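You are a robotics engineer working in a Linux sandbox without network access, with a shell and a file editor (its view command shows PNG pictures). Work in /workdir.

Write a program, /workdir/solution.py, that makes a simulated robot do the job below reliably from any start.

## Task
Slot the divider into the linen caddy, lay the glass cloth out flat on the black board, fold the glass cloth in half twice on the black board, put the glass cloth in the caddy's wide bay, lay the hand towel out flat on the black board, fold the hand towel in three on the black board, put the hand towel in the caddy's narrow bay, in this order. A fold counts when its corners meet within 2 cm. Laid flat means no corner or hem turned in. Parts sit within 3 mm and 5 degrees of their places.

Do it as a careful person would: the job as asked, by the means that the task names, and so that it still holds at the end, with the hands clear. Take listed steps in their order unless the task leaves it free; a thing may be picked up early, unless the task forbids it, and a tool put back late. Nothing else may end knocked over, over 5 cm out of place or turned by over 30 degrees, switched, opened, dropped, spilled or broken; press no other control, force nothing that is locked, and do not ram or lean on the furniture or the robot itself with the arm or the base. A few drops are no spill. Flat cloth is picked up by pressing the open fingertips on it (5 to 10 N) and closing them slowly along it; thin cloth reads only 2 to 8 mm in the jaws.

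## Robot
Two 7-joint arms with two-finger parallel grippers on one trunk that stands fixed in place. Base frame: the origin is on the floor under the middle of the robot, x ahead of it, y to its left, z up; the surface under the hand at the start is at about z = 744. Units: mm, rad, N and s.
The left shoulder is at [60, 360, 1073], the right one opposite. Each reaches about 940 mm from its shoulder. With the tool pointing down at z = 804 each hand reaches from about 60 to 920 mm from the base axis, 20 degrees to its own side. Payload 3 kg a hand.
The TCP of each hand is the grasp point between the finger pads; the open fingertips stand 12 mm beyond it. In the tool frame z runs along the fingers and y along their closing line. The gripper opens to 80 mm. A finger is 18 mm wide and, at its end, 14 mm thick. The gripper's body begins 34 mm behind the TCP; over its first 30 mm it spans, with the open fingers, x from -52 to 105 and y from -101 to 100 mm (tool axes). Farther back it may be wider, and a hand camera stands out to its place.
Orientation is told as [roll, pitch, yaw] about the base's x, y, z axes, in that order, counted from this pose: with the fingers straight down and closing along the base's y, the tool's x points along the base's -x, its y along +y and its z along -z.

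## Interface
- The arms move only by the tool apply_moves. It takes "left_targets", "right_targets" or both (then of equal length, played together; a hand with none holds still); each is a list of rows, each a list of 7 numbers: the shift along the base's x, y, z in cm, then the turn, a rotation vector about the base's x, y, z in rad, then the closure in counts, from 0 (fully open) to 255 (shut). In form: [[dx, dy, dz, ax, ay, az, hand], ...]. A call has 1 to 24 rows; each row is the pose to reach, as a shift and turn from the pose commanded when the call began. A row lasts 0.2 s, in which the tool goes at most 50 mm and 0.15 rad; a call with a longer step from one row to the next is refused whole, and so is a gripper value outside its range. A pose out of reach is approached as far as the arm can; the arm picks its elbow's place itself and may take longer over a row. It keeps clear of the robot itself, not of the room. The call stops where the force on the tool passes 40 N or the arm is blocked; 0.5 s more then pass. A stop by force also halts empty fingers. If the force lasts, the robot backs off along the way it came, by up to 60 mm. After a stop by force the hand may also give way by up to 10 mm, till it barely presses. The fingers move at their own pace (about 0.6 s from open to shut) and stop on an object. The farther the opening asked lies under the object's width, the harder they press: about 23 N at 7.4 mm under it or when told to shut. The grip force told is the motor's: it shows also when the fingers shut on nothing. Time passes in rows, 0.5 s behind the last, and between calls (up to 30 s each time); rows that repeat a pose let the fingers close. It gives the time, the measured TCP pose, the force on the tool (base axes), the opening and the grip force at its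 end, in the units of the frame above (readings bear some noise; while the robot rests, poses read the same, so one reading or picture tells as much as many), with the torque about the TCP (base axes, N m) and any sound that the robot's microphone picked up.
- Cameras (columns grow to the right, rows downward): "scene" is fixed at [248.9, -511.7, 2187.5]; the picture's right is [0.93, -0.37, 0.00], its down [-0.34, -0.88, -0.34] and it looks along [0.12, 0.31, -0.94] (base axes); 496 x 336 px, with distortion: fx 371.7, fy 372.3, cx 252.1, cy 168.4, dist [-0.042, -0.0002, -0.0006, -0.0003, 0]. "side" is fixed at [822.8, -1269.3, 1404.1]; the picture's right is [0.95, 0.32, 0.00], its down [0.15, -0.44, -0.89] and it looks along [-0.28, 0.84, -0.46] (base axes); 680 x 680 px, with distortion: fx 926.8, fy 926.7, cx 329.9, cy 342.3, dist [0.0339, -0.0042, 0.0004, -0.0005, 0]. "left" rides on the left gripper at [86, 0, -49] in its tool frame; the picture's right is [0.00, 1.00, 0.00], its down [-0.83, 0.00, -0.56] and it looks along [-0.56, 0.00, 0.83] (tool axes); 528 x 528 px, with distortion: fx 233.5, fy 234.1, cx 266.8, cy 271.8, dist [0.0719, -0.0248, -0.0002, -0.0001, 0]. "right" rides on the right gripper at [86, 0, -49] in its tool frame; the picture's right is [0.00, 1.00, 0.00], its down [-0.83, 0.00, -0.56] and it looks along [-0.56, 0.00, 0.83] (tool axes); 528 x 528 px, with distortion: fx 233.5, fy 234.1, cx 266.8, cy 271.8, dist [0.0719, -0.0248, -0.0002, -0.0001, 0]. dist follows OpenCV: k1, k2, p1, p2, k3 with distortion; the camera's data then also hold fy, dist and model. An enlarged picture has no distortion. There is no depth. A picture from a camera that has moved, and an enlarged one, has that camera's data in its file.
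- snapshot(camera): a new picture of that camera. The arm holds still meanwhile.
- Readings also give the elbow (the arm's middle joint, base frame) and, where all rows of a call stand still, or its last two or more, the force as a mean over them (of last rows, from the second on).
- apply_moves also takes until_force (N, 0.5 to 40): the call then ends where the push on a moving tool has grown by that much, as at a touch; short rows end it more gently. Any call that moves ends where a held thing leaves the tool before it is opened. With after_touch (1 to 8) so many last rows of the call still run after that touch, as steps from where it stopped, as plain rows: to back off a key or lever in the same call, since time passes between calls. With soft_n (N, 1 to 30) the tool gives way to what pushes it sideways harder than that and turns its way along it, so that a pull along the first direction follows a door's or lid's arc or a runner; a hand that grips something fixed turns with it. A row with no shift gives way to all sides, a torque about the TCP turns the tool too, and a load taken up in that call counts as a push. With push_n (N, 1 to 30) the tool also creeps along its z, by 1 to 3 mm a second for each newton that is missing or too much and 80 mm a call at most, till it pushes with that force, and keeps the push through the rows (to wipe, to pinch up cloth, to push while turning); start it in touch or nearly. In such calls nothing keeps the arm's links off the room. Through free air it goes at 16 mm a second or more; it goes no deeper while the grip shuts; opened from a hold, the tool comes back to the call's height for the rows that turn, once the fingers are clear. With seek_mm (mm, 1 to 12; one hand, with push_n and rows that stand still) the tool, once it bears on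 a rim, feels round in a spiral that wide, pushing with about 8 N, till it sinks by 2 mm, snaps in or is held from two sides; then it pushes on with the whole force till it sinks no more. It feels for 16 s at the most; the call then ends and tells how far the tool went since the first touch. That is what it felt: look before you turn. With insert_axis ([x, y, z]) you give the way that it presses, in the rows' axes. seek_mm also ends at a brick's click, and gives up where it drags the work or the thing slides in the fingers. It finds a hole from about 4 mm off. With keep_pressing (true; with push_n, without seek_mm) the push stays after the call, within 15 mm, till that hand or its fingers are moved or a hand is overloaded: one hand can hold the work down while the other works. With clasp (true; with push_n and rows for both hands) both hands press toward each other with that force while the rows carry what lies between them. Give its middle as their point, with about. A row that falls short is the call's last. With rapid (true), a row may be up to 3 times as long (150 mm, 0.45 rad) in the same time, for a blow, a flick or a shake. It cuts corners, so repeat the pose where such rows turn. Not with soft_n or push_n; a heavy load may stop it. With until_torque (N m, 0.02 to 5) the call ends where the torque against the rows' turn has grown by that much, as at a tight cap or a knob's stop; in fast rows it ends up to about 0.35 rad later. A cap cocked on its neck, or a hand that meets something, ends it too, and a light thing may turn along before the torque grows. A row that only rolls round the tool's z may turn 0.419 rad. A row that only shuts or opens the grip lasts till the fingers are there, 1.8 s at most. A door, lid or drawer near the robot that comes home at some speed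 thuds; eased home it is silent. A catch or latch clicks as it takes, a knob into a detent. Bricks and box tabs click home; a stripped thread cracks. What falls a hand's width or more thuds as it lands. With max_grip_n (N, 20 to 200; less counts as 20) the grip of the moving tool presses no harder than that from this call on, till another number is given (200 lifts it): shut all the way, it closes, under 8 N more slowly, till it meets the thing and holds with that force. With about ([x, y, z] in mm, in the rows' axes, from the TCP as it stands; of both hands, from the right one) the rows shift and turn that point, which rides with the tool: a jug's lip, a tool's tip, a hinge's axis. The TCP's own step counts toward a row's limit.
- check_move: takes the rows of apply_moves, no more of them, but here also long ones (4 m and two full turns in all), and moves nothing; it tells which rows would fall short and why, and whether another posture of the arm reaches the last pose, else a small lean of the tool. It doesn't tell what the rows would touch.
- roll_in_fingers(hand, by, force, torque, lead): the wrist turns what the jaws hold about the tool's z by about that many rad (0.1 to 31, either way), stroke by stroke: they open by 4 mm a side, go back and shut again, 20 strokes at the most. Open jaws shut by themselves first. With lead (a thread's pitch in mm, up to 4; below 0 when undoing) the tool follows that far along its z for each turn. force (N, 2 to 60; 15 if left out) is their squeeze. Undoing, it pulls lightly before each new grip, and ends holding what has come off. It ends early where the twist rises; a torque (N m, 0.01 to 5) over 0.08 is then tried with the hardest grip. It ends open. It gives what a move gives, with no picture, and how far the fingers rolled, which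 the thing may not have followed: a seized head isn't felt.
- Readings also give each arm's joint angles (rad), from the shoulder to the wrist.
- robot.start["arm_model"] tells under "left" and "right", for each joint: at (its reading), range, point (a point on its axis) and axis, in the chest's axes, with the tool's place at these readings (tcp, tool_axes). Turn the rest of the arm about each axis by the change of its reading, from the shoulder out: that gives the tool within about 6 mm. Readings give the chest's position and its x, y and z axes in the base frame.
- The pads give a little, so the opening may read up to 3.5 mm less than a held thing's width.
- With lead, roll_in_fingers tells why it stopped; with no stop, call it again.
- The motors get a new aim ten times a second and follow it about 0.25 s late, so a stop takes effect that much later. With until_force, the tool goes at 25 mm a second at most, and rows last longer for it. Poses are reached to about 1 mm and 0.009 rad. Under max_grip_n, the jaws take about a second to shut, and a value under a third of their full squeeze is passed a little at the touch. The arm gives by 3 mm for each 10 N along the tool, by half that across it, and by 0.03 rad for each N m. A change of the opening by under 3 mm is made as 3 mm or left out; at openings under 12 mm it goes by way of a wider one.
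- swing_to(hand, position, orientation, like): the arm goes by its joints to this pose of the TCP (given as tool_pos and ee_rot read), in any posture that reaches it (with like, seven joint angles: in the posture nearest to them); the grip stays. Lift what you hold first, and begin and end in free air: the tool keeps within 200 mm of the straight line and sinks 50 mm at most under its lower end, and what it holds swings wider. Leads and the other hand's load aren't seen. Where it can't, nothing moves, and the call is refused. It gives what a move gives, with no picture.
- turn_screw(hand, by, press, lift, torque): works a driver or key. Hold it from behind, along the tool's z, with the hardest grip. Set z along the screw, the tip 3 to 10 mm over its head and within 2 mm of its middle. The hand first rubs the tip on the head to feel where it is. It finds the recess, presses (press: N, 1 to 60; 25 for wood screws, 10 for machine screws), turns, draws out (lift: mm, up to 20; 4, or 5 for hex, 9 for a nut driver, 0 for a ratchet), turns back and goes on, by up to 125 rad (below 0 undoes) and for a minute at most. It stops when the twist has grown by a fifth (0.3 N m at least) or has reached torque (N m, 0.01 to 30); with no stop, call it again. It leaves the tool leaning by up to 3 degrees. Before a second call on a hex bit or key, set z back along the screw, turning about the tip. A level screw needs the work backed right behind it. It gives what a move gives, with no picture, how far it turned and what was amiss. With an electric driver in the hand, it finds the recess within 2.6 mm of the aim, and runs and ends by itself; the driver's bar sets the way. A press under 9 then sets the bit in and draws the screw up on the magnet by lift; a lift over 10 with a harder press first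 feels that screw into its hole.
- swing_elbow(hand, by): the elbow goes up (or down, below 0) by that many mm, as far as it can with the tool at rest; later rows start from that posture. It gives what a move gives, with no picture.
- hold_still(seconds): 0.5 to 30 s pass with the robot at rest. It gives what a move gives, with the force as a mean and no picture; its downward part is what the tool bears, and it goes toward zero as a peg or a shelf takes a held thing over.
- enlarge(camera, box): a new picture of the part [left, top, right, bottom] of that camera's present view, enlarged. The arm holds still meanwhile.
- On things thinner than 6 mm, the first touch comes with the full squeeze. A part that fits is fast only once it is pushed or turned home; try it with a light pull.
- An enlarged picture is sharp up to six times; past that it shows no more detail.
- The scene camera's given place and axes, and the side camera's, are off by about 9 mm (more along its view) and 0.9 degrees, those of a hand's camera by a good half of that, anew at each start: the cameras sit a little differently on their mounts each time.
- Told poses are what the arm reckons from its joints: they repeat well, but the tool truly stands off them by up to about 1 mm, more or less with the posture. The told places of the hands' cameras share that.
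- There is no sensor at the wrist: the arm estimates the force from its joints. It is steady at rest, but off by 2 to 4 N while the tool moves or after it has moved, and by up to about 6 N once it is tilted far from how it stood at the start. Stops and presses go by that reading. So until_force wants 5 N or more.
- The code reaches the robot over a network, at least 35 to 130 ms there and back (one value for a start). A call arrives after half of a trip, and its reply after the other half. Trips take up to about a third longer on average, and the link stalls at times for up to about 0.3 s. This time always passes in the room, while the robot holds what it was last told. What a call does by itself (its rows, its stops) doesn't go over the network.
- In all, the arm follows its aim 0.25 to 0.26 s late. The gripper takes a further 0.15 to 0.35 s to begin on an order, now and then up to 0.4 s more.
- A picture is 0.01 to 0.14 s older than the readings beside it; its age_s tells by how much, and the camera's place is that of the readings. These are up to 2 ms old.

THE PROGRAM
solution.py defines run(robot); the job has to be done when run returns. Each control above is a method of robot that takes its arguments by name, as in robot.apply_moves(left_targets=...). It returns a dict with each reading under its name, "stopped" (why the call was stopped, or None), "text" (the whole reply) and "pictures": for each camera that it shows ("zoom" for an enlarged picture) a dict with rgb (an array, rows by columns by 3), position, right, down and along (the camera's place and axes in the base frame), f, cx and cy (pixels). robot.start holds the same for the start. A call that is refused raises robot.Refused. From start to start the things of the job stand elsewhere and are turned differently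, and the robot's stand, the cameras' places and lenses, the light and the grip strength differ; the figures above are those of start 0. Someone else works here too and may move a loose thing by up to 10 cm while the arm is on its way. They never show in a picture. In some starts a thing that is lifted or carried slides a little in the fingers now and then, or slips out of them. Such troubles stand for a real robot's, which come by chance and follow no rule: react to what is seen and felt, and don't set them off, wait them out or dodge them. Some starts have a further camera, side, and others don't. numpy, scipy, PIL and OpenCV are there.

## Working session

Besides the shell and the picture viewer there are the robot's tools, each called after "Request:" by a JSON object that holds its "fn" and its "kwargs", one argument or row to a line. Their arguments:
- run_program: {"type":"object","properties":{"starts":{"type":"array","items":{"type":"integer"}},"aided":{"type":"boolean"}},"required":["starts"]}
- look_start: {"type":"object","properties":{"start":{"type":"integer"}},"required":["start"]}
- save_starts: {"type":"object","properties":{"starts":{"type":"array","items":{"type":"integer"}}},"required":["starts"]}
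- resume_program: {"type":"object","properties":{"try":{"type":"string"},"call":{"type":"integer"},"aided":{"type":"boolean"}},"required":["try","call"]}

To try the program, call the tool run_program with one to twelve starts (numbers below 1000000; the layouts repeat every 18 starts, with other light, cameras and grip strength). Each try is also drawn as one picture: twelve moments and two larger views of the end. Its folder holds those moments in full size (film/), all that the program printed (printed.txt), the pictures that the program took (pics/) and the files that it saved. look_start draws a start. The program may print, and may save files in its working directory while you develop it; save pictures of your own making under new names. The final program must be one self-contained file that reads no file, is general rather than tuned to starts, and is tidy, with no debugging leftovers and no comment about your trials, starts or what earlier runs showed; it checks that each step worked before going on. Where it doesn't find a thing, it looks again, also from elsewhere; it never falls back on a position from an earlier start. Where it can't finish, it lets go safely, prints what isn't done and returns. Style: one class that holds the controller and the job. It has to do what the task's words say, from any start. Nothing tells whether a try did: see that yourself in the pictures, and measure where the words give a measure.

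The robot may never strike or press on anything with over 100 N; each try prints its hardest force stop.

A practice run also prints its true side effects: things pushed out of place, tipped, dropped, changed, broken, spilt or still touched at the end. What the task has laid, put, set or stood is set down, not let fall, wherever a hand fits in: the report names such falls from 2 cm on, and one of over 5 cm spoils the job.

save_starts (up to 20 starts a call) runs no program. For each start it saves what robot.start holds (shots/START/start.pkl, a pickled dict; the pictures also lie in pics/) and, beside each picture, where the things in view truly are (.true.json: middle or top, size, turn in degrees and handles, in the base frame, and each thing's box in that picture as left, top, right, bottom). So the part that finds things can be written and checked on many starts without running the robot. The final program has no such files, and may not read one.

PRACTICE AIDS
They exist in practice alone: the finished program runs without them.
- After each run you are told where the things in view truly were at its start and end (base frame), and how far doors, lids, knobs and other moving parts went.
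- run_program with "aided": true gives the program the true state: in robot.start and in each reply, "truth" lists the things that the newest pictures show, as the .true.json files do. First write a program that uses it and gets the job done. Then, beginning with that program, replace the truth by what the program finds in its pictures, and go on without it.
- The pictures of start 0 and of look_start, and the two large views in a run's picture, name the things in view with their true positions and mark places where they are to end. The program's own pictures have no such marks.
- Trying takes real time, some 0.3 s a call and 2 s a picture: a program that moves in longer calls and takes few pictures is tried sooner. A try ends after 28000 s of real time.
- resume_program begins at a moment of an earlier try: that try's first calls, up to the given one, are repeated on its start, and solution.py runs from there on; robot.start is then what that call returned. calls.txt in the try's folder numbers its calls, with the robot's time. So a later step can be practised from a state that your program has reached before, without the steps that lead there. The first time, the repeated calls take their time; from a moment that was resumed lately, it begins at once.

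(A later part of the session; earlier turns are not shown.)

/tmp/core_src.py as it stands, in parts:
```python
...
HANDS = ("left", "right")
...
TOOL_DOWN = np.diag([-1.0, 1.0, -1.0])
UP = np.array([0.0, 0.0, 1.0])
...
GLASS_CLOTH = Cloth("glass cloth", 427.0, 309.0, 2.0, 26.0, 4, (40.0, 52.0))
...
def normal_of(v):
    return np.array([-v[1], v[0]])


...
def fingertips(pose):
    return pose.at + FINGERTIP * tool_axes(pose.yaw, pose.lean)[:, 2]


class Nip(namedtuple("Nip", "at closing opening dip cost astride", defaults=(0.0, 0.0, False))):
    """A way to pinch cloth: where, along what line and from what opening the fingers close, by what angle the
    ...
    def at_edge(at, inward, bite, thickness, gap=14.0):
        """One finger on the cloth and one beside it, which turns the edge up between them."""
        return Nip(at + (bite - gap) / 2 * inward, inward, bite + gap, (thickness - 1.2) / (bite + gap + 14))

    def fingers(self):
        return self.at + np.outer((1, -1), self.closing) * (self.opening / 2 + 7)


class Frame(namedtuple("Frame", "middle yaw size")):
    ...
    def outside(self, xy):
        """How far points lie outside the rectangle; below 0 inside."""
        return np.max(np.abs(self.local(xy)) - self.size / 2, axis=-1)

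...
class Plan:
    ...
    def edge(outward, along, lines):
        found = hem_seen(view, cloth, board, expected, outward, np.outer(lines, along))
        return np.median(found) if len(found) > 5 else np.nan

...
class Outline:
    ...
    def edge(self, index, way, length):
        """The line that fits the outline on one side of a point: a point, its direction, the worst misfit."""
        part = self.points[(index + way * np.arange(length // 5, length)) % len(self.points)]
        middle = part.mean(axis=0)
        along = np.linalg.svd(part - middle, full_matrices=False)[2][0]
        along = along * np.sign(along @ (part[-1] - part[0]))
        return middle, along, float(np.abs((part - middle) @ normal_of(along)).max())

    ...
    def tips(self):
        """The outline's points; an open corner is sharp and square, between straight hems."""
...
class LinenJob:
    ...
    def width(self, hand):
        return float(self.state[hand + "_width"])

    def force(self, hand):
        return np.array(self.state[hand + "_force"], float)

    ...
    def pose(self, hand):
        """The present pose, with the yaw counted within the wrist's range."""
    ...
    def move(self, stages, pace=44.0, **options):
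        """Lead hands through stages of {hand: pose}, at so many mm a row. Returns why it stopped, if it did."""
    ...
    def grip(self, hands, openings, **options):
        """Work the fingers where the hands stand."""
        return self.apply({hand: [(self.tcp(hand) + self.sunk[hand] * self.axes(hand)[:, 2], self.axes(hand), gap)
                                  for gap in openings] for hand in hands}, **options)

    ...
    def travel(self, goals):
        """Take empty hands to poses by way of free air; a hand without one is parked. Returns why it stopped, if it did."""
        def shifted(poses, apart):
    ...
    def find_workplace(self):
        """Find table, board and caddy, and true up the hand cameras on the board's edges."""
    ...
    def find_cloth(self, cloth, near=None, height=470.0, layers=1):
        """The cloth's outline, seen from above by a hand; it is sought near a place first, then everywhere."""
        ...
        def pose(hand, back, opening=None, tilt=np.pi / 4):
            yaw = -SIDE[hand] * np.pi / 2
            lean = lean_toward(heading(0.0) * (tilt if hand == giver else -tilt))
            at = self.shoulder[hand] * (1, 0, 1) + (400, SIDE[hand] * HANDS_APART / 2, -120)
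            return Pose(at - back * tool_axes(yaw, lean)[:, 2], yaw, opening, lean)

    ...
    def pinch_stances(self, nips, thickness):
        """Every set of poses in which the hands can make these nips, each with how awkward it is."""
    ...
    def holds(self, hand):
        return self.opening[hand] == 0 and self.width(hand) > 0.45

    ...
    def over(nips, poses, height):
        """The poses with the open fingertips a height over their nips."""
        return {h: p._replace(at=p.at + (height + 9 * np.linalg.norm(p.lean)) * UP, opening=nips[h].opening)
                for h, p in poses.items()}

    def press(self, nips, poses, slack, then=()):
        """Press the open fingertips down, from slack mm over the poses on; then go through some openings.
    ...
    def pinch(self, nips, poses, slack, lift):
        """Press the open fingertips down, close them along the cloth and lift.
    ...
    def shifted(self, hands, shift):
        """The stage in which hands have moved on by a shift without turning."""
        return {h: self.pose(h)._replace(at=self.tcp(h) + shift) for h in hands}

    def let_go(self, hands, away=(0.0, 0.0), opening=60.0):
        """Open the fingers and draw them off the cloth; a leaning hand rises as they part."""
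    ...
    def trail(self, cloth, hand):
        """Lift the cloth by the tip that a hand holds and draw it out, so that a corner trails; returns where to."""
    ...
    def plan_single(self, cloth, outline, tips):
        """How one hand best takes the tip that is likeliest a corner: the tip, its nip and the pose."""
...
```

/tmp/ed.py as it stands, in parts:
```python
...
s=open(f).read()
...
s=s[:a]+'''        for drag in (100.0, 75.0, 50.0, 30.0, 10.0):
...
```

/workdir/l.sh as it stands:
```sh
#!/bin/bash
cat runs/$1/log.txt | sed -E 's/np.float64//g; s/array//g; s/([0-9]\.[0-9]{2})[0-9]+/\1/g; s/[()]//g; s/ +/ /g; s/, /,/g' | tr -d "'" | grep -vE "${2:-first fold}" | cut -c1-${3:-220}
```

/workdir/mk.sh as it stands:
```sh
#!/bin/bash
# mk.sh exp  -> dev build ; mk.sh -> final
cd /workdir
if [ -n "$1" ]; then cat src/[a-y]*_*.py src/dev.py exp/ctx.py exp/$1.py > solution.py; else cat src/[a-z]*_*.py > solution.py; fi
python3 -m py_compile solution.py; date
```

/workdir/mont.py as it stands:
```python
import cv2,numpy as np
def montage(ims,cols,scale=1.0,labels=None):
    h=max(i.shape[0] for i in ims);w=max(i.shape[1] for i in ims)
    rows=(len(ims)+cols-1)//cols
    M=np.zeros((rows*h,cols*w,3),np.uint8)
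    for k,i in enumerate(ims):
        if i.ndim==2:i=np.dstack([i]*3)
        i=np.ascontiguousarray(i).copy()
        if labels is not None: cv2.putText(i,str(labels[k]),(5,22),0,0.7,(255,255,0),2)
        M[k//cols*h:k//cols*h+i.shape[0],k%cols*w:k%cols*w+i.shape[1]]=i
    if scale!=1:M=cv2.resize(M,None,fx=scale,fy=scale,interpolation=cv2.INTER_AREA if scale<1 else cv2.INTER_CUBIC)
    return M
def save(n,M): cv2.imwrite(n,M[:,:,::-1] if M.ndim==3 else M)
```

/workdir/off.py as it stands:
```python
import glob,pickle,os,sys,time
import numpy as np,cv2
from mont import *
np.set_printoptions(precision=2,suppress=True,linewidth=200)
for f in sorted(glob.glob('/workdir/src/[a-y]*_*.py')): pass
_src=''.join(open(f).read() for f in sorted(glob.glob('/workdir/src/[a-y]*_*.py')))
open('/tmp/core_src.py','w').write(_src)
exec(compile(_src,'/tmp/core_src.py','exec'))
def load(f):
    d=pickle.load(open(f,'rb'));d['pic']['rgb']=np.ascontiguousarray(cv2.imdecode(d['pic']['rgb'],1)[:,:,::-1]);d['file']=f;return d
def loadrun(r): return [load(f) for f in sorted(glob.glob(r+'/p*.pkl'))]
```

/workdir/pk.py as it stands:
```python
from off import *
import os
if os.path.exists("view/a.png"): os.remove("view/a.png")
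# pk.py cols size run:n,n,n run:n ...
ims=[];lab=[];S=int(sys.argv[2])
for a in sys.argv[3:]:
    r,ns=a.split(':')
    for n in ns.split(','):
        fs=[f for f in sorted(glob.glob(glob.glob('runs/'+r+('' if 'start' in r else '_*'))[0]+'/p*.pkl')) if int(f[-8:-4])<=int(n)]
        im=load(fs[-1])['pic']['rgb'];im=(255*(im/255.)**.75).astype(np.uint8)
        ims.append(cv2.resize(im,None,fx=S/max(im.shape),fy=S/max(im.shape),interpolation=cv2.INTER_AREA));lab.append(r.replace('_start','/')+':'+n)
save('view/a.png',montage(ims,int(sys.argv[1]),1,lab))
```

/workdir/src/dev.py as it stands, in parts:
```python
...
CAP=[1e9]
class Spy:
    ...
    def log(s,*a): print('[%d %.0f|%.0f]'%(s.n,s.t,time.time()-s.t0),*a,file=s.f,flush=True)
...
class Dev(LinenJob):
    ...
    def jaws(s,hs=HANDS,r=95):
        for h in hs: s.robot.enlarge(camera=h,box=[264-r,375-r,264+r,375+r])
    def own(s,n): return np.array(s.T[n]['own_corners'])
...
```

View /workdir/view/a.png

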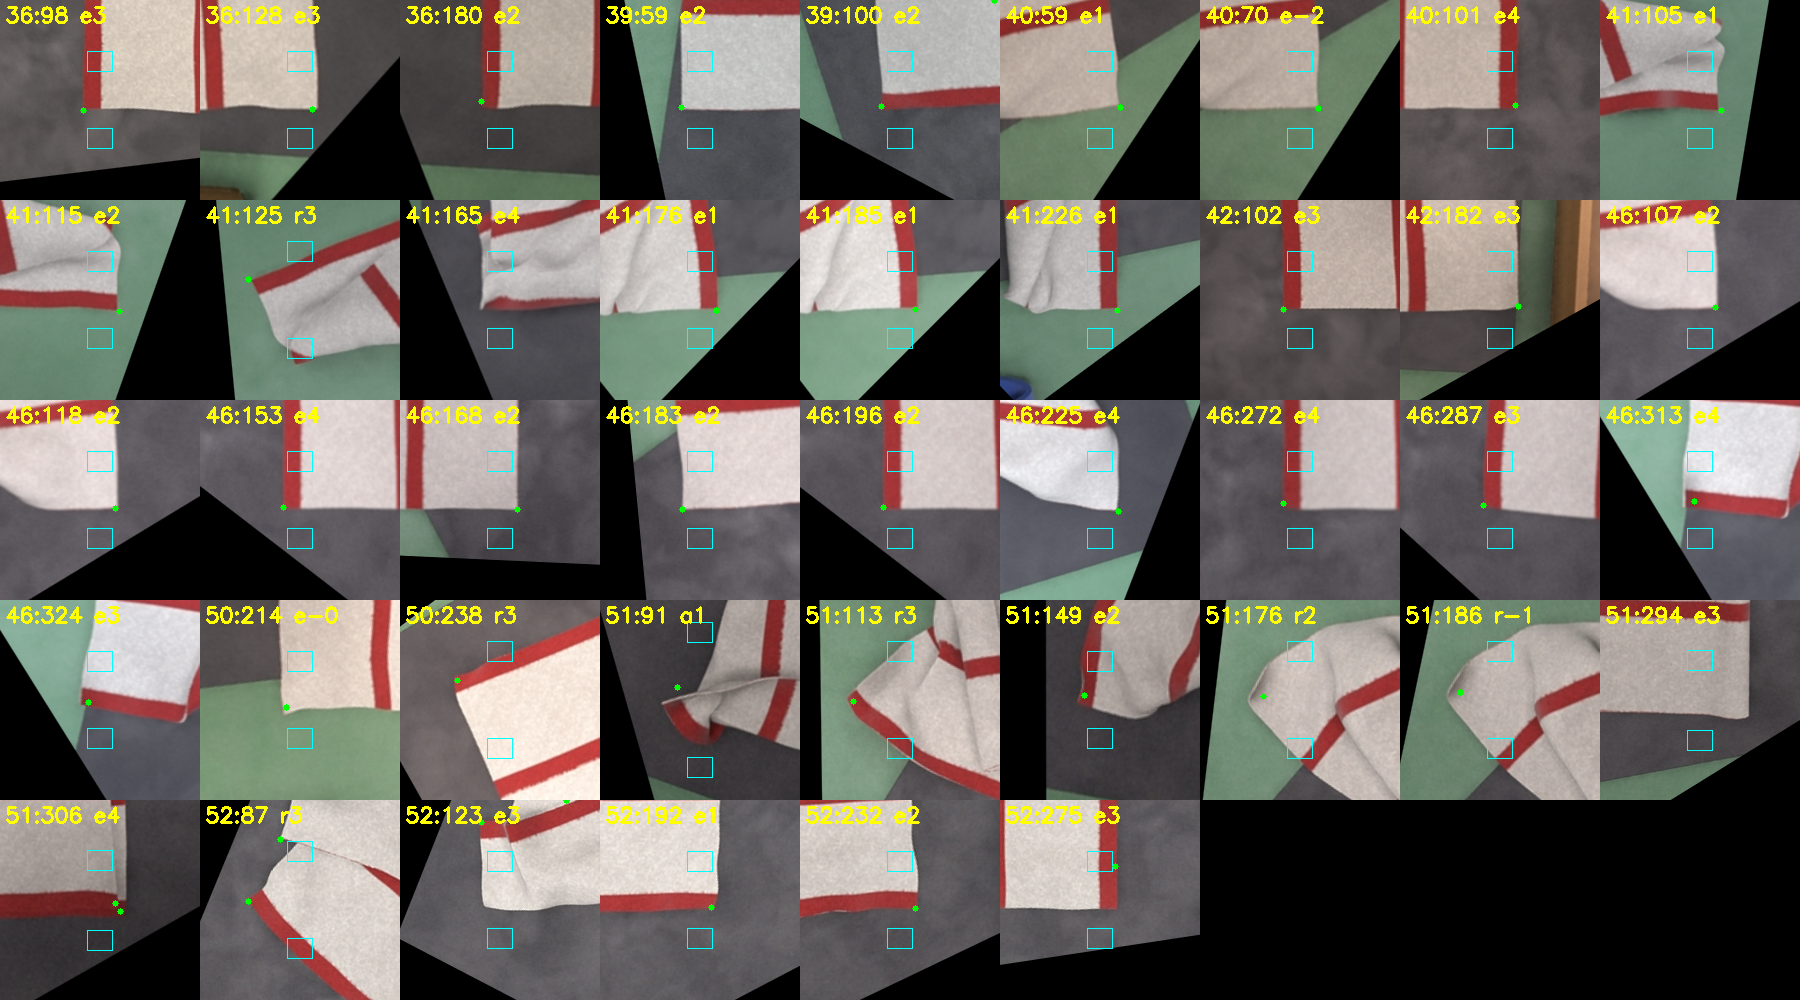

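```bash
cd /workdir && cat > /tmp/a.py <<'E'
from off import *
import re,ast
for run in sorted(glob.glob('runs/081*')):
    blocks={}
    for b in open(run+'/texts.txt').read().split('\n# ')[1:]:
        blocks[int(b.split()[0])]=b
    get=lambda n,k:np.array(ast.literal_eval(re.search(k+r':? (\[.*\]|[-\d.]+)',blocks[n]).group(1)))
    P=[int(l[1:].split()[0]) for l in open(run+'/log.txt') if '] pinched' in l]
    for f in sorted(glob.glob(run+'/d*_pair.pkl')):
        d=pickle.load(open(f,'rb'));n=d['n'];k=[m for m in P if n<m<=n+7]
        if not k: continue
        k=k[0]
        for h,t in d['nips'].items():
            nip=Nip(*t)
            if nip.dip<=0: continue
            a,b=get(n,'T glass cloth'),get(k,'T glass cloth');i=np.argmin(np.linalg.norm(a[:,:2]-nip.at,axis=1))
            if np.linalg.norm(a[i,:2]-nip.at)>20 or a[i,2] not in(741,745): continue
            w=get(k,h+'_width');R=Rotation.from_euler('xyz',get(k,h+'_ee_rot')).as_matrix()@TOOL_DOWN
            y=R[:,1]*np.sign(R[:2,1]@nip.closing);tq=get(k,h+'_ft_torque')
            side=np.sign((a[i,:2]-nip.at)@normal_of(nip.closing));x=R[:,0]*np.sign(R[:2,0]@normal_of(nip.closing))*side
            print('%s %s:%d %s w%.1f along %3.0f side %3.0f dz %2.0f dip %.3f cornerside-up %.2f %s'%('MISS' if w<.4 else 'ok  ',run[-2:],n,h[0],w,(b[i,:2]-nip.at)@nip.closing,(b[i,:2]-nip.at)@normal_of(nip.closing)*side,b[i,2]-a[i,2],y[2],x[2],'astr' if 'push_n' not in blocks[k] else ''))
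E
python3 /tmp/a.py | sort | awk 'NR<=28 || NR%2==0'
```

```text
MISS 36:128 l w0.0 along  -9 side   3 dz -1 dip 0.014 cornerside-up -0.16 
MISS 36:180 r w0.0 along  -9 side   6 dz -1 dip 0.009 cornerside-up -0.00 
MISS 36:98 l w0.0 along  -2 side   3 dz -1 dip 0.016 cornerside-up -0.09 astr
MISS 39:100 r w0.0 along  -3 side  11 dz -1 dip 0.019 cornerside-up -0.01 
MISS 39:59 l w0.0 along  -0 side  11 dz -1 dip 0.017 cornerside-up -0.00 astr
MISS 40:59 l w0.0 along -28 side   9 dz  2 dip 0.016 cornerside-up -0.01 astr
MISS 41:105 l w0.0 along -11 side  18 dz  0 dip 0.009 cornerside-up 0.00 
MISS 41:115 l w0.0 along -24 side   7 dz  0 dip 0.014 cornerside-up -0.00 
MISS 41:185 l w0.0 along  -7 side  11 dz  0 dip 0.019 cornerside-up 0.00 
MISS 41:226 l w0.0 along  -8 side  13 dz  0 dip 0.017 cornerside-up 0.00 
MISS 42:102 l w0.0 along  -1 side  10 dz -1 dip 0.014 cornerside-up -0.08 astr
MISS 46:107 r w0.0 along  -5 side  10 dz  0 dip 0.014 cornerside-up 0.00 
MISS 46:118 r w0.0 along  -5 side  11 dz -1 dip 0.019 cornerside-up 0.00 
MISS 46:153 r w0.0 along  -5 side   9 dz  0 dip 0.012 cornerside-up -0.00 astr
MISS 46:168 r w0.0 along  -1 side  11 dz  0 dip 0.017 cornerside-up -0.00 astr
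MISS 46:183 l w0.0 along  -7 side  12 dz  0 dip 0.014 cornerside-up 0.00 
MISS 46:196 r w0.0 along  -3 side  12 dz -1 dip 0.016 cornerside-up -0.00 
MISS 46:225 r w0.0 along -13 side   2 dz  0 dip 0.015 cornerside-up -0.07 astr
MISS 46:272 l w0.0 along  -2 side   7 dz  0 dip 0.011 cornerside-up -0.23 astr
MISS 46:287 r w0.0 along  -4 side   9 dz  0 dip 0.016 cornerside-up -0.08 astr
MISS 52:232 r w0.0 along  -5 side  10 dz -1 dip 0.014 cornerside-up -0.00 
ok   36:109 l w1.9 along   2 side  11 dz  2 dip 0.019 cornerside-up -0.00 astr
ok   36:128 r w1.3 along   4 side  13 dz  0 dip 0.025 cornerside-up 0.07 
ok   36:180 l w1.7 along  -0 side  -3 dz  0 dip 0.017 cornerside-up 0.00 
ok   36:194 r w1.3 along  -1 side  17 dz  3 dip 0.012 cornerside-up -0.00 
ok   36:81 r w1.7 along  -1 side  11 dz 12 dip 0.014 cornerside-up -0.01 astr
ok   37:115 r w2.1 along   0 side   5 dz -1 dip 0.010 cornerside-up -0.00 
ok   37:125 r w1.8 along  -6 side   5 dz -1 dip 0.016 cornerside-up 0.08 
ok   37:233 l w1.8 along   2 side   6 dz  9 dip 0.028 cornerside-up -0.00 
ok   37:48 l w1.6 along   0 side   7 dz  3 dip 0.012 cornerside-up -0.00 
ok   37:59 r w5.3 along  -4 side  20 dz  0 dip 0.016 cornerside-up 0.00 
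ok   37:88 l w2.1 along   2 side   7 dz  0 dip 0.016 cornerside-up -0.16 
ok   39:138 l w1.8 along   1 side  12 dz  5 dip 0.019 cornerside-up -0.24 astr
ok   39:47 r w1.8 along   0 side  10 dz 11 dip 0.014 cornerside-up 0.00 
ok   40:188 r w2.4 along  -4 side   8 dz  7 dip 0.011 cornerside-up -0.24 
ok   41:274 r w1.6 along   1 side   4 dz  9 dip 0.019 cornerside-up -0.01 astr
ok   42:113 r w1.9 along   2 side   6 dz  0 dip 0.023 cornerside-up -0.24 astr
ok   42:144 r w1.8 along  -1 side   4 dz  0 dip 0.010 cornerside-up 0.10 
ok   42:194 r w1.8 along   0 side  11 dz  0 dip 0.017 cornerside-up 0.07 
ok   42:209 r w1.6 along   0 side   9 dz  6 dip 0.018 cornerside-up -0.00 
ok   44:240 l w2.2 along   1 side   8 dz 10 dip 0.016 cornerside-up -0.00 
ok   44:281 r w1.9 along   1 side  13 dz  2 dip 0.017 cornerside-up 0.12 
ok   46:302 r w2.3 along  -0 side  13 dz  0 dip 0.016 cornerside-up -0.00 
ok   50:124 l w2.0 along  -7 side   1 dz  0 dip 0.021 cornerside-up -0.01 
ok   50:171 r w1.7 along   1 side  11 dz -1 dip 0.017 cornerside-up -0.00 
ok   50:262 l w1.7 along   1 side   9 dz  0 dip 0.021 cornerside-up -0.00 
ok   50:70 r w7.9 along  -3 side  14 dz  0 dip 0.023 cornerside-up 0.07 
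ok   50:96 l w10.6 along  -3 side  15 dz  0 dip 0.018 cornerside-up -0.00 
ok   51:242 r w8.5 along  -3 side  11 dz  0 dip 0.019 cornerside-up -0.00 
ok   52:232 l w8.4 along  -3 side  11 dz  0 dip 0.023 cornerside-up 0.00 
```

```bash
cd /workdir && cat exp/e25.py exp/e26.py | cut -c1-260; for r in 064 065 066 067; do ./l.sh "$r*" zzz 200 | grep REL; done; ls runs/064*/p*.pkl runs/072*/p*.pkl | tr '\n' ' '
```

```text
VAR=2
class Exp(Dev):
    def main(s):
        global PINCH_PUSH
        s.restore();c=GLASS_CLOTH;h='right'
        dip,bite,gap,inset,PINCH_PUSH=[(.047,32,14,18,7),(.075,32,14,18,7),(.11,32,14,18,7),(.075,32,6,18,7),(.075,38,8,14,9),(.11,28,8,14,9),(.16,32,8,14,9)][VAR%100]
        for pair,oth in(((1,2),(0,3)),((0,3),(1,2))):
            s.robot.snapshot(camera='scene');own=s.own(c.name)[:,:2]
            at=own[list(pair)].mean(0);way=unit(own[list(oth)].mean(0)-at);ac=normal_of(way);ac=ac*np.sign(ac[1])
            out=at+way*min((own[k]-at)@way for k in pair);inn=at+way*max((own[k]-at)@way for k in pair)
            b=bite+np.linalg.norm(inn-out)/2
            nips={h:Nip.at_edge(out+inset*ac,way,b,4.,gap)._replace(dip=dip)}
            poses=min(s.pinch_stances(nips,4.),key=lambda o:o[0]+heading(o[1][h].yaw)@ac)[1]
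            s.travel(s.over(nips,poses,40));s.press(nips,poses,4.,[0.,0.]);w0=s.width(h);z0=fingertips(s.pose(h))[2]
            s.move([s.shifted([h],at_height(8*way,30))]);s.zoom(s.tcp(h)-[0,0,20],45);s.robot.snapshot(camera='scene');P=fingertips(s.pose(h))
            s.log('REL',dip,bite,gap,'w',w0,s.width(h),s.state[h+'_finger_force'],'z',round(z0,1),[np.round([(p-P)[:2]@way,(p-P)[:2]@ac,(p-P)[2]]).astype(int).tolist() for p in s.own(c.name)[list(pair)]])
            if pair[0]:
                s.move([{h:s.pose(h)._replace(at=poses[h].at+at_height(-8*way,6))}]);s.let_go([h])
VAR=1
class Exp(Dev):
    def main(s):
        global PINCH_PUSH
        s.restore();c=GLASS_CLOTH;h='right'
        dip,bite,gap,PINCH_PUSH,rows=[(.03,32,10,8,[0,0]),(.03,32,10,8,[32,27,22,0,0]),(.03,26,10,8,[26,21,0,0]),(.0,32,10,8,[0,0])][VAR]
        for k,(pair,oth,inset) in enumerate((((0,3),(1,2),15),((1,2),(0,3),15),((0,3),(1,2),110),((1,2),(0,3),110),((0,3),(1,2),15),((1,2),(0,3),15))):
            s.robot.snapshot(camera='scene');own=s.own(c.name)[:,:2]
            at=own[list(pair)].mean(0);way=unit(own[list(oth)].mean(0)-at);ac=normal_of(way);ac*=np.sign(ac[1])
            out=at+way*min((own[k]-at)@way for k in pair);inn=at+way*max((own[k]-at)@way for k in pair)
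            b=bite+np.linalg.norm(inn-out)/3
            nips={h:Nip.at_edge(out+inset*ac,way,b,4.,gap)._replace(dip=dip)}
            poses=min(s.pinch_stances(nips,4.),key=lambda o:o[0]+heading(o[1][h].yaw)@ac)[1]
            def rel(tag):
                s.robot.enlarge(camera=h,box=[264-110,375-70,264+110,375+110]);P=fingertips(s.pose(h))
                s.log('REL',tag,'w',s.width(h),s.state[h+'_finger_force'],'z',round(P[2],1),s.force(h)[2],[np.round([(p-P)[:2]@way,(p-P)[:2]@ac,p[2]-P[2]]).astype(int).tolist() for p in s.own(c.name)[list(pair)]])
            s.travel(s.over(nips,poses,40));s.press(nips,poses,4.,rows);z=round(fingertips(s.pose(h))[2],1)
            s.move([s.shifted([h],at_height(8*way,14))]);rel((inset,z))
            if k<5:s.move([{h:s.pose(h)._replace(at=poses[h].at+at_height(6*way,3))}]);s.let_go([h])
[8 304|22] REL 0.04 32 14 w 1.8 1.8 40.3 z 749.7 [[0,-15,9],[-27,-15,-35]]
[18 315|54] REL 0.04 32 14 w 3.1 3.1 41.8 z 746.3 [[-1,-20,3],[0,-14,5]]
[8 304|28] REL 0.07 32 14 w 10.1 9.1 36.6 z 746.3 [[-4,-11,23],[-5,-18,9]]
[18 313|60] REL 0.07 32 14 w 2.1 2.1 42.2 z 746.7 [[-1,-16,0],[-22,-19,-28]]
[8 304|27] REL 0.11 32 14 w 1.8 1.8 40.1 z 752.5 [[-1,-16,8],[-26,-17,-35]]
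[20 317|63] REL 0.11 32 14 w 1.8 1.8 42.3 z 752.2 [[0,-18,1],[-21,-18,-32]]
[1 280|1] REL [[421.0,-528.0,749.0],[333.0,-237.0,754.0],[328.0,-226.0,746.0],[420.0,-529.0,747.0]]
runs/064_start27/p0001.pkl runs/064_start27/p0006.pkl runs/064_start27/p0007.pkl runs/064_start27/p0008.pkl runs/064_start27/p0012.pkl runs/064_start27/p0017.pkl runs/064_start27/p0018.pkl runs/072_start27/p0002.pkl runs/072_start27/p0003.pkl runs/072_start27/p0005.pkl runs/072_start27/p0007.pkl runs/072_start27/p0009.pkl runs/072_start27/p0010.pkl runs/072_start27/p0012.pkl runs/072_start27/p0013.pkl runs/072_start27/p0015.pkl runs/072_start27/p0016.pkl 
```

```bash
cd /workdir && python3 pk.py 4 450 072:3,7,10,13,16 064:17 065:7 && python3 - <<'E'
from off import *
a=cv2.imread('view/a.png')[:,:,::-1].copy()
im=load('runs/081_start42/p0282.pkl')['pic']['rgb'];print(im.shape)
h,w=im.shape[:2];c=im[int(.25*h):int(.55*h),int(.08*w):int(.08*w)+int(.3*h)];a[-450:,-450:]=cv2.resize(c,(450,450),interpolation=cv2.INTER_CUBIC)[:a.shape[0]]
save('view/a.png',a)
E
```

```text
Traceback (most recent call last):
  File "<stdin>", line 3, in <module>
  File "/workdir/off.py", line 10, in load
    d=pickle.load(open(f,'rb'));d['pic']['rgb']=np.ascontiguousarray(cv2.imdecode(d['pic']['rgb'],1)[:,:,::-1]);d['file']=f;return d
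                  ~~~~^^^^^^^^
FileNotFoundError: [Errno 2] No such file or directory: 'runs/081_start42/p0282.pkl'
```

View /workdir/view/a.png

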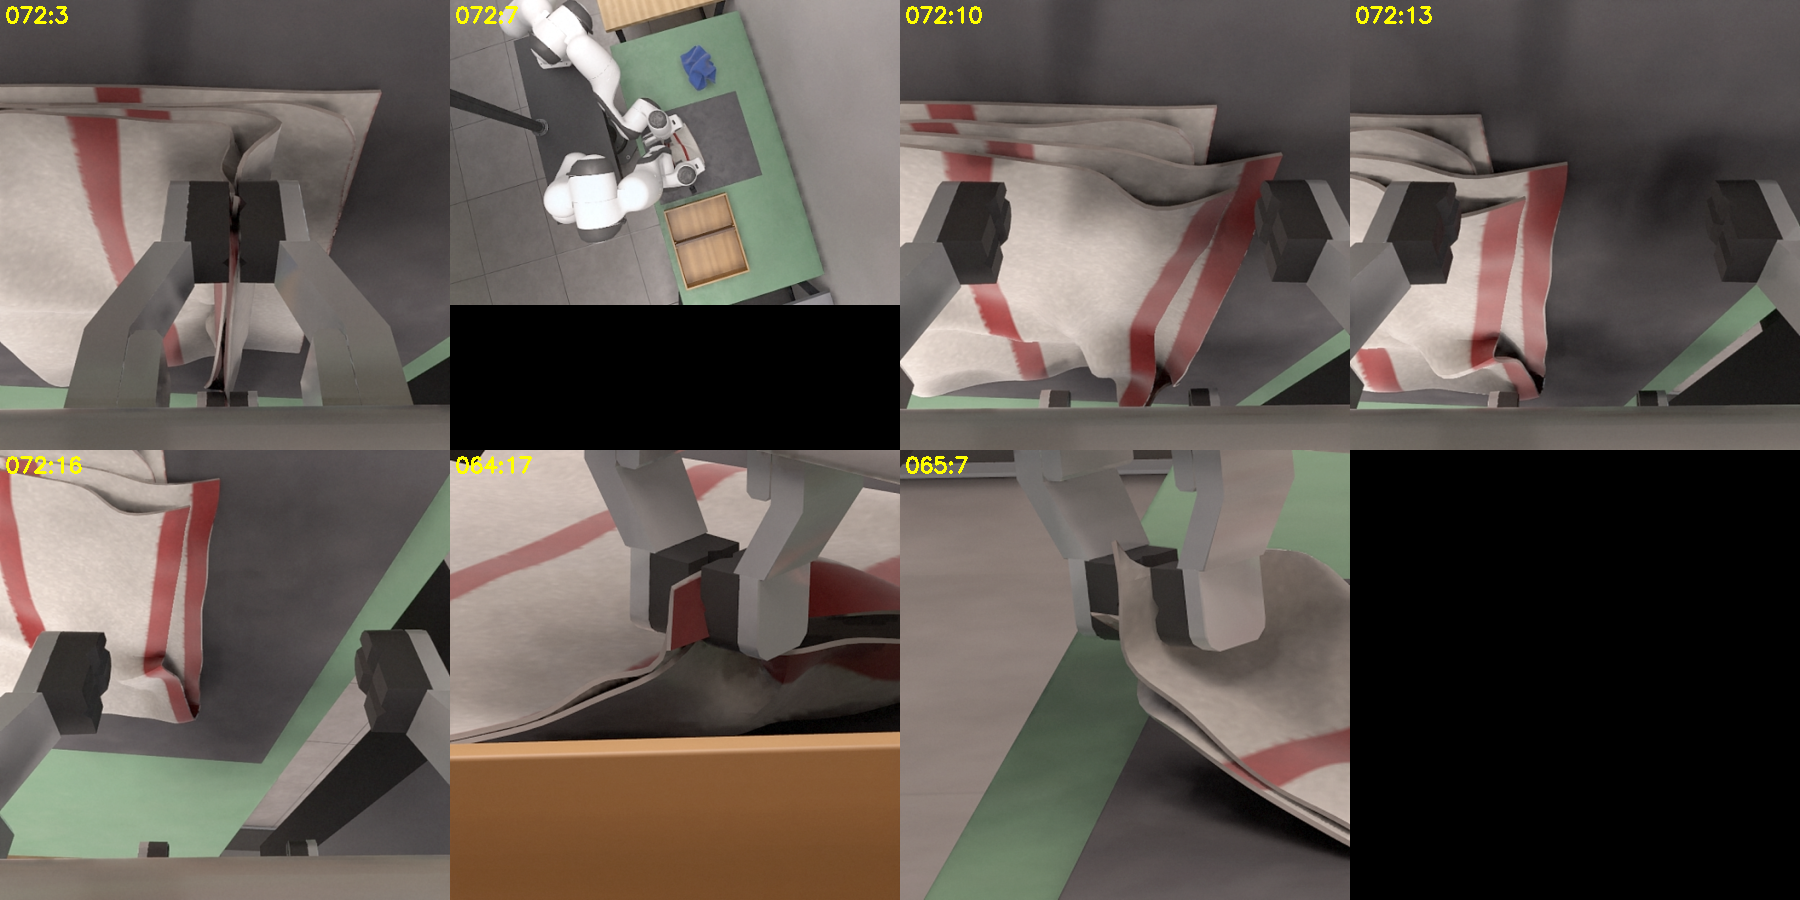

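```bash
cd /workdir && cat > exp/e30.py <<'E'
VAR=0
CAP[0]=600
class Exp(Dev):
    def main(s):
        global PINCH_PUSH
        s.find_workplace();s.slot=23.;c=GLASS_CLOTH;near=None
        i=[0,1,3,4,5,6,8,10,11,14,15,16].index(s.k);n=0
        while 1:
            o=s.find_cloth(c,near);own=s.own(c.name);tips=o.tips();opts=[];bite=(26,33,39,45,52,62)[(i+n//2*2)%6];slow=(n+1)%2
            for t in tips:
                k=np.argmin(np.linalg.norm(own[:,:2]-t.at,axis=1))
                if t.square>.4 and np.linalg.norm(own[k,:2]-t.at)<6 and own[k,2] in(741,745):
                    for al,ac in(t.edges,t.edges[::-1]):
                        nip=Nip.at_edge(t.at+12*al,ac,bite,2.,10.)
                        if np.prod(np.sign(s.board.outside(nip.fingers())))<0 or np.abs(s.board.outside(nip.fingers())).min()<9: continue
                        straight=o.edge(int(np.argmin(np.linalg.norm(o.points-t.at,axis=1))),1 if ac is t.edges[1] else -1,80)[2]
                        for h in HANDS: opts+=[(cost+straight/3,k,h,nip,p) for cost,p in s.pinch_stances({h:nip},2.)]
            if not opts:
                PINCH_PUSH=7.5;_,nips,poses=s.plan_single(c,o,[t._replace(misses=np.random.rand()*2) for t in tips]);near=o.middle
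                if not s.travel(s.over(nips,poses,70)) and s.pinch(nips,poses,9.,100*UP): near=s.trail(c,*nips)
                continue
            _,k,h,nip,poses=min(opts,key=lambda x:x[0]);nips={h:nip};PINCH_PUSH=(7.5,18.)[i//6];n+=1
            s.travel(s.over(nips,poses,50));tr=[]
            def rel(): p=s.own(c.name)[k]-fingertips(s.pose(h))*[1,1,0]-[0,0,own[k,2]];tr.append('%.0f:%.0f/%.0f'%(s.width(h),p[:2]@nip.closing+s.width(h)/2,p[2]))
            s.press(nips,poses,4.,[] if slow else [0.,0.]);rel();fz=s.force(h)[2]
            if slow:
                for g in list(np.arange(bite-2,11,-5))+[0.]:
                    s.grip([h],[g],push_n=PINCH_PUSH);rel()
            s.jaws([h],110);s.move([s.shifted([h],60*UP)]);rel()
            s.log('REL bite',bite,'push',PINCH_PUSH,fz,'slow' if slow else 'fast','w',s.width(h),*tr)
            if s.holds(h): near=s.trail(c,h)
            else: s.let_go([h]);near=o.middle
E
./mk.sh e30
```

```text
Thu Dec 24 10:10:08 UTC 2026
```

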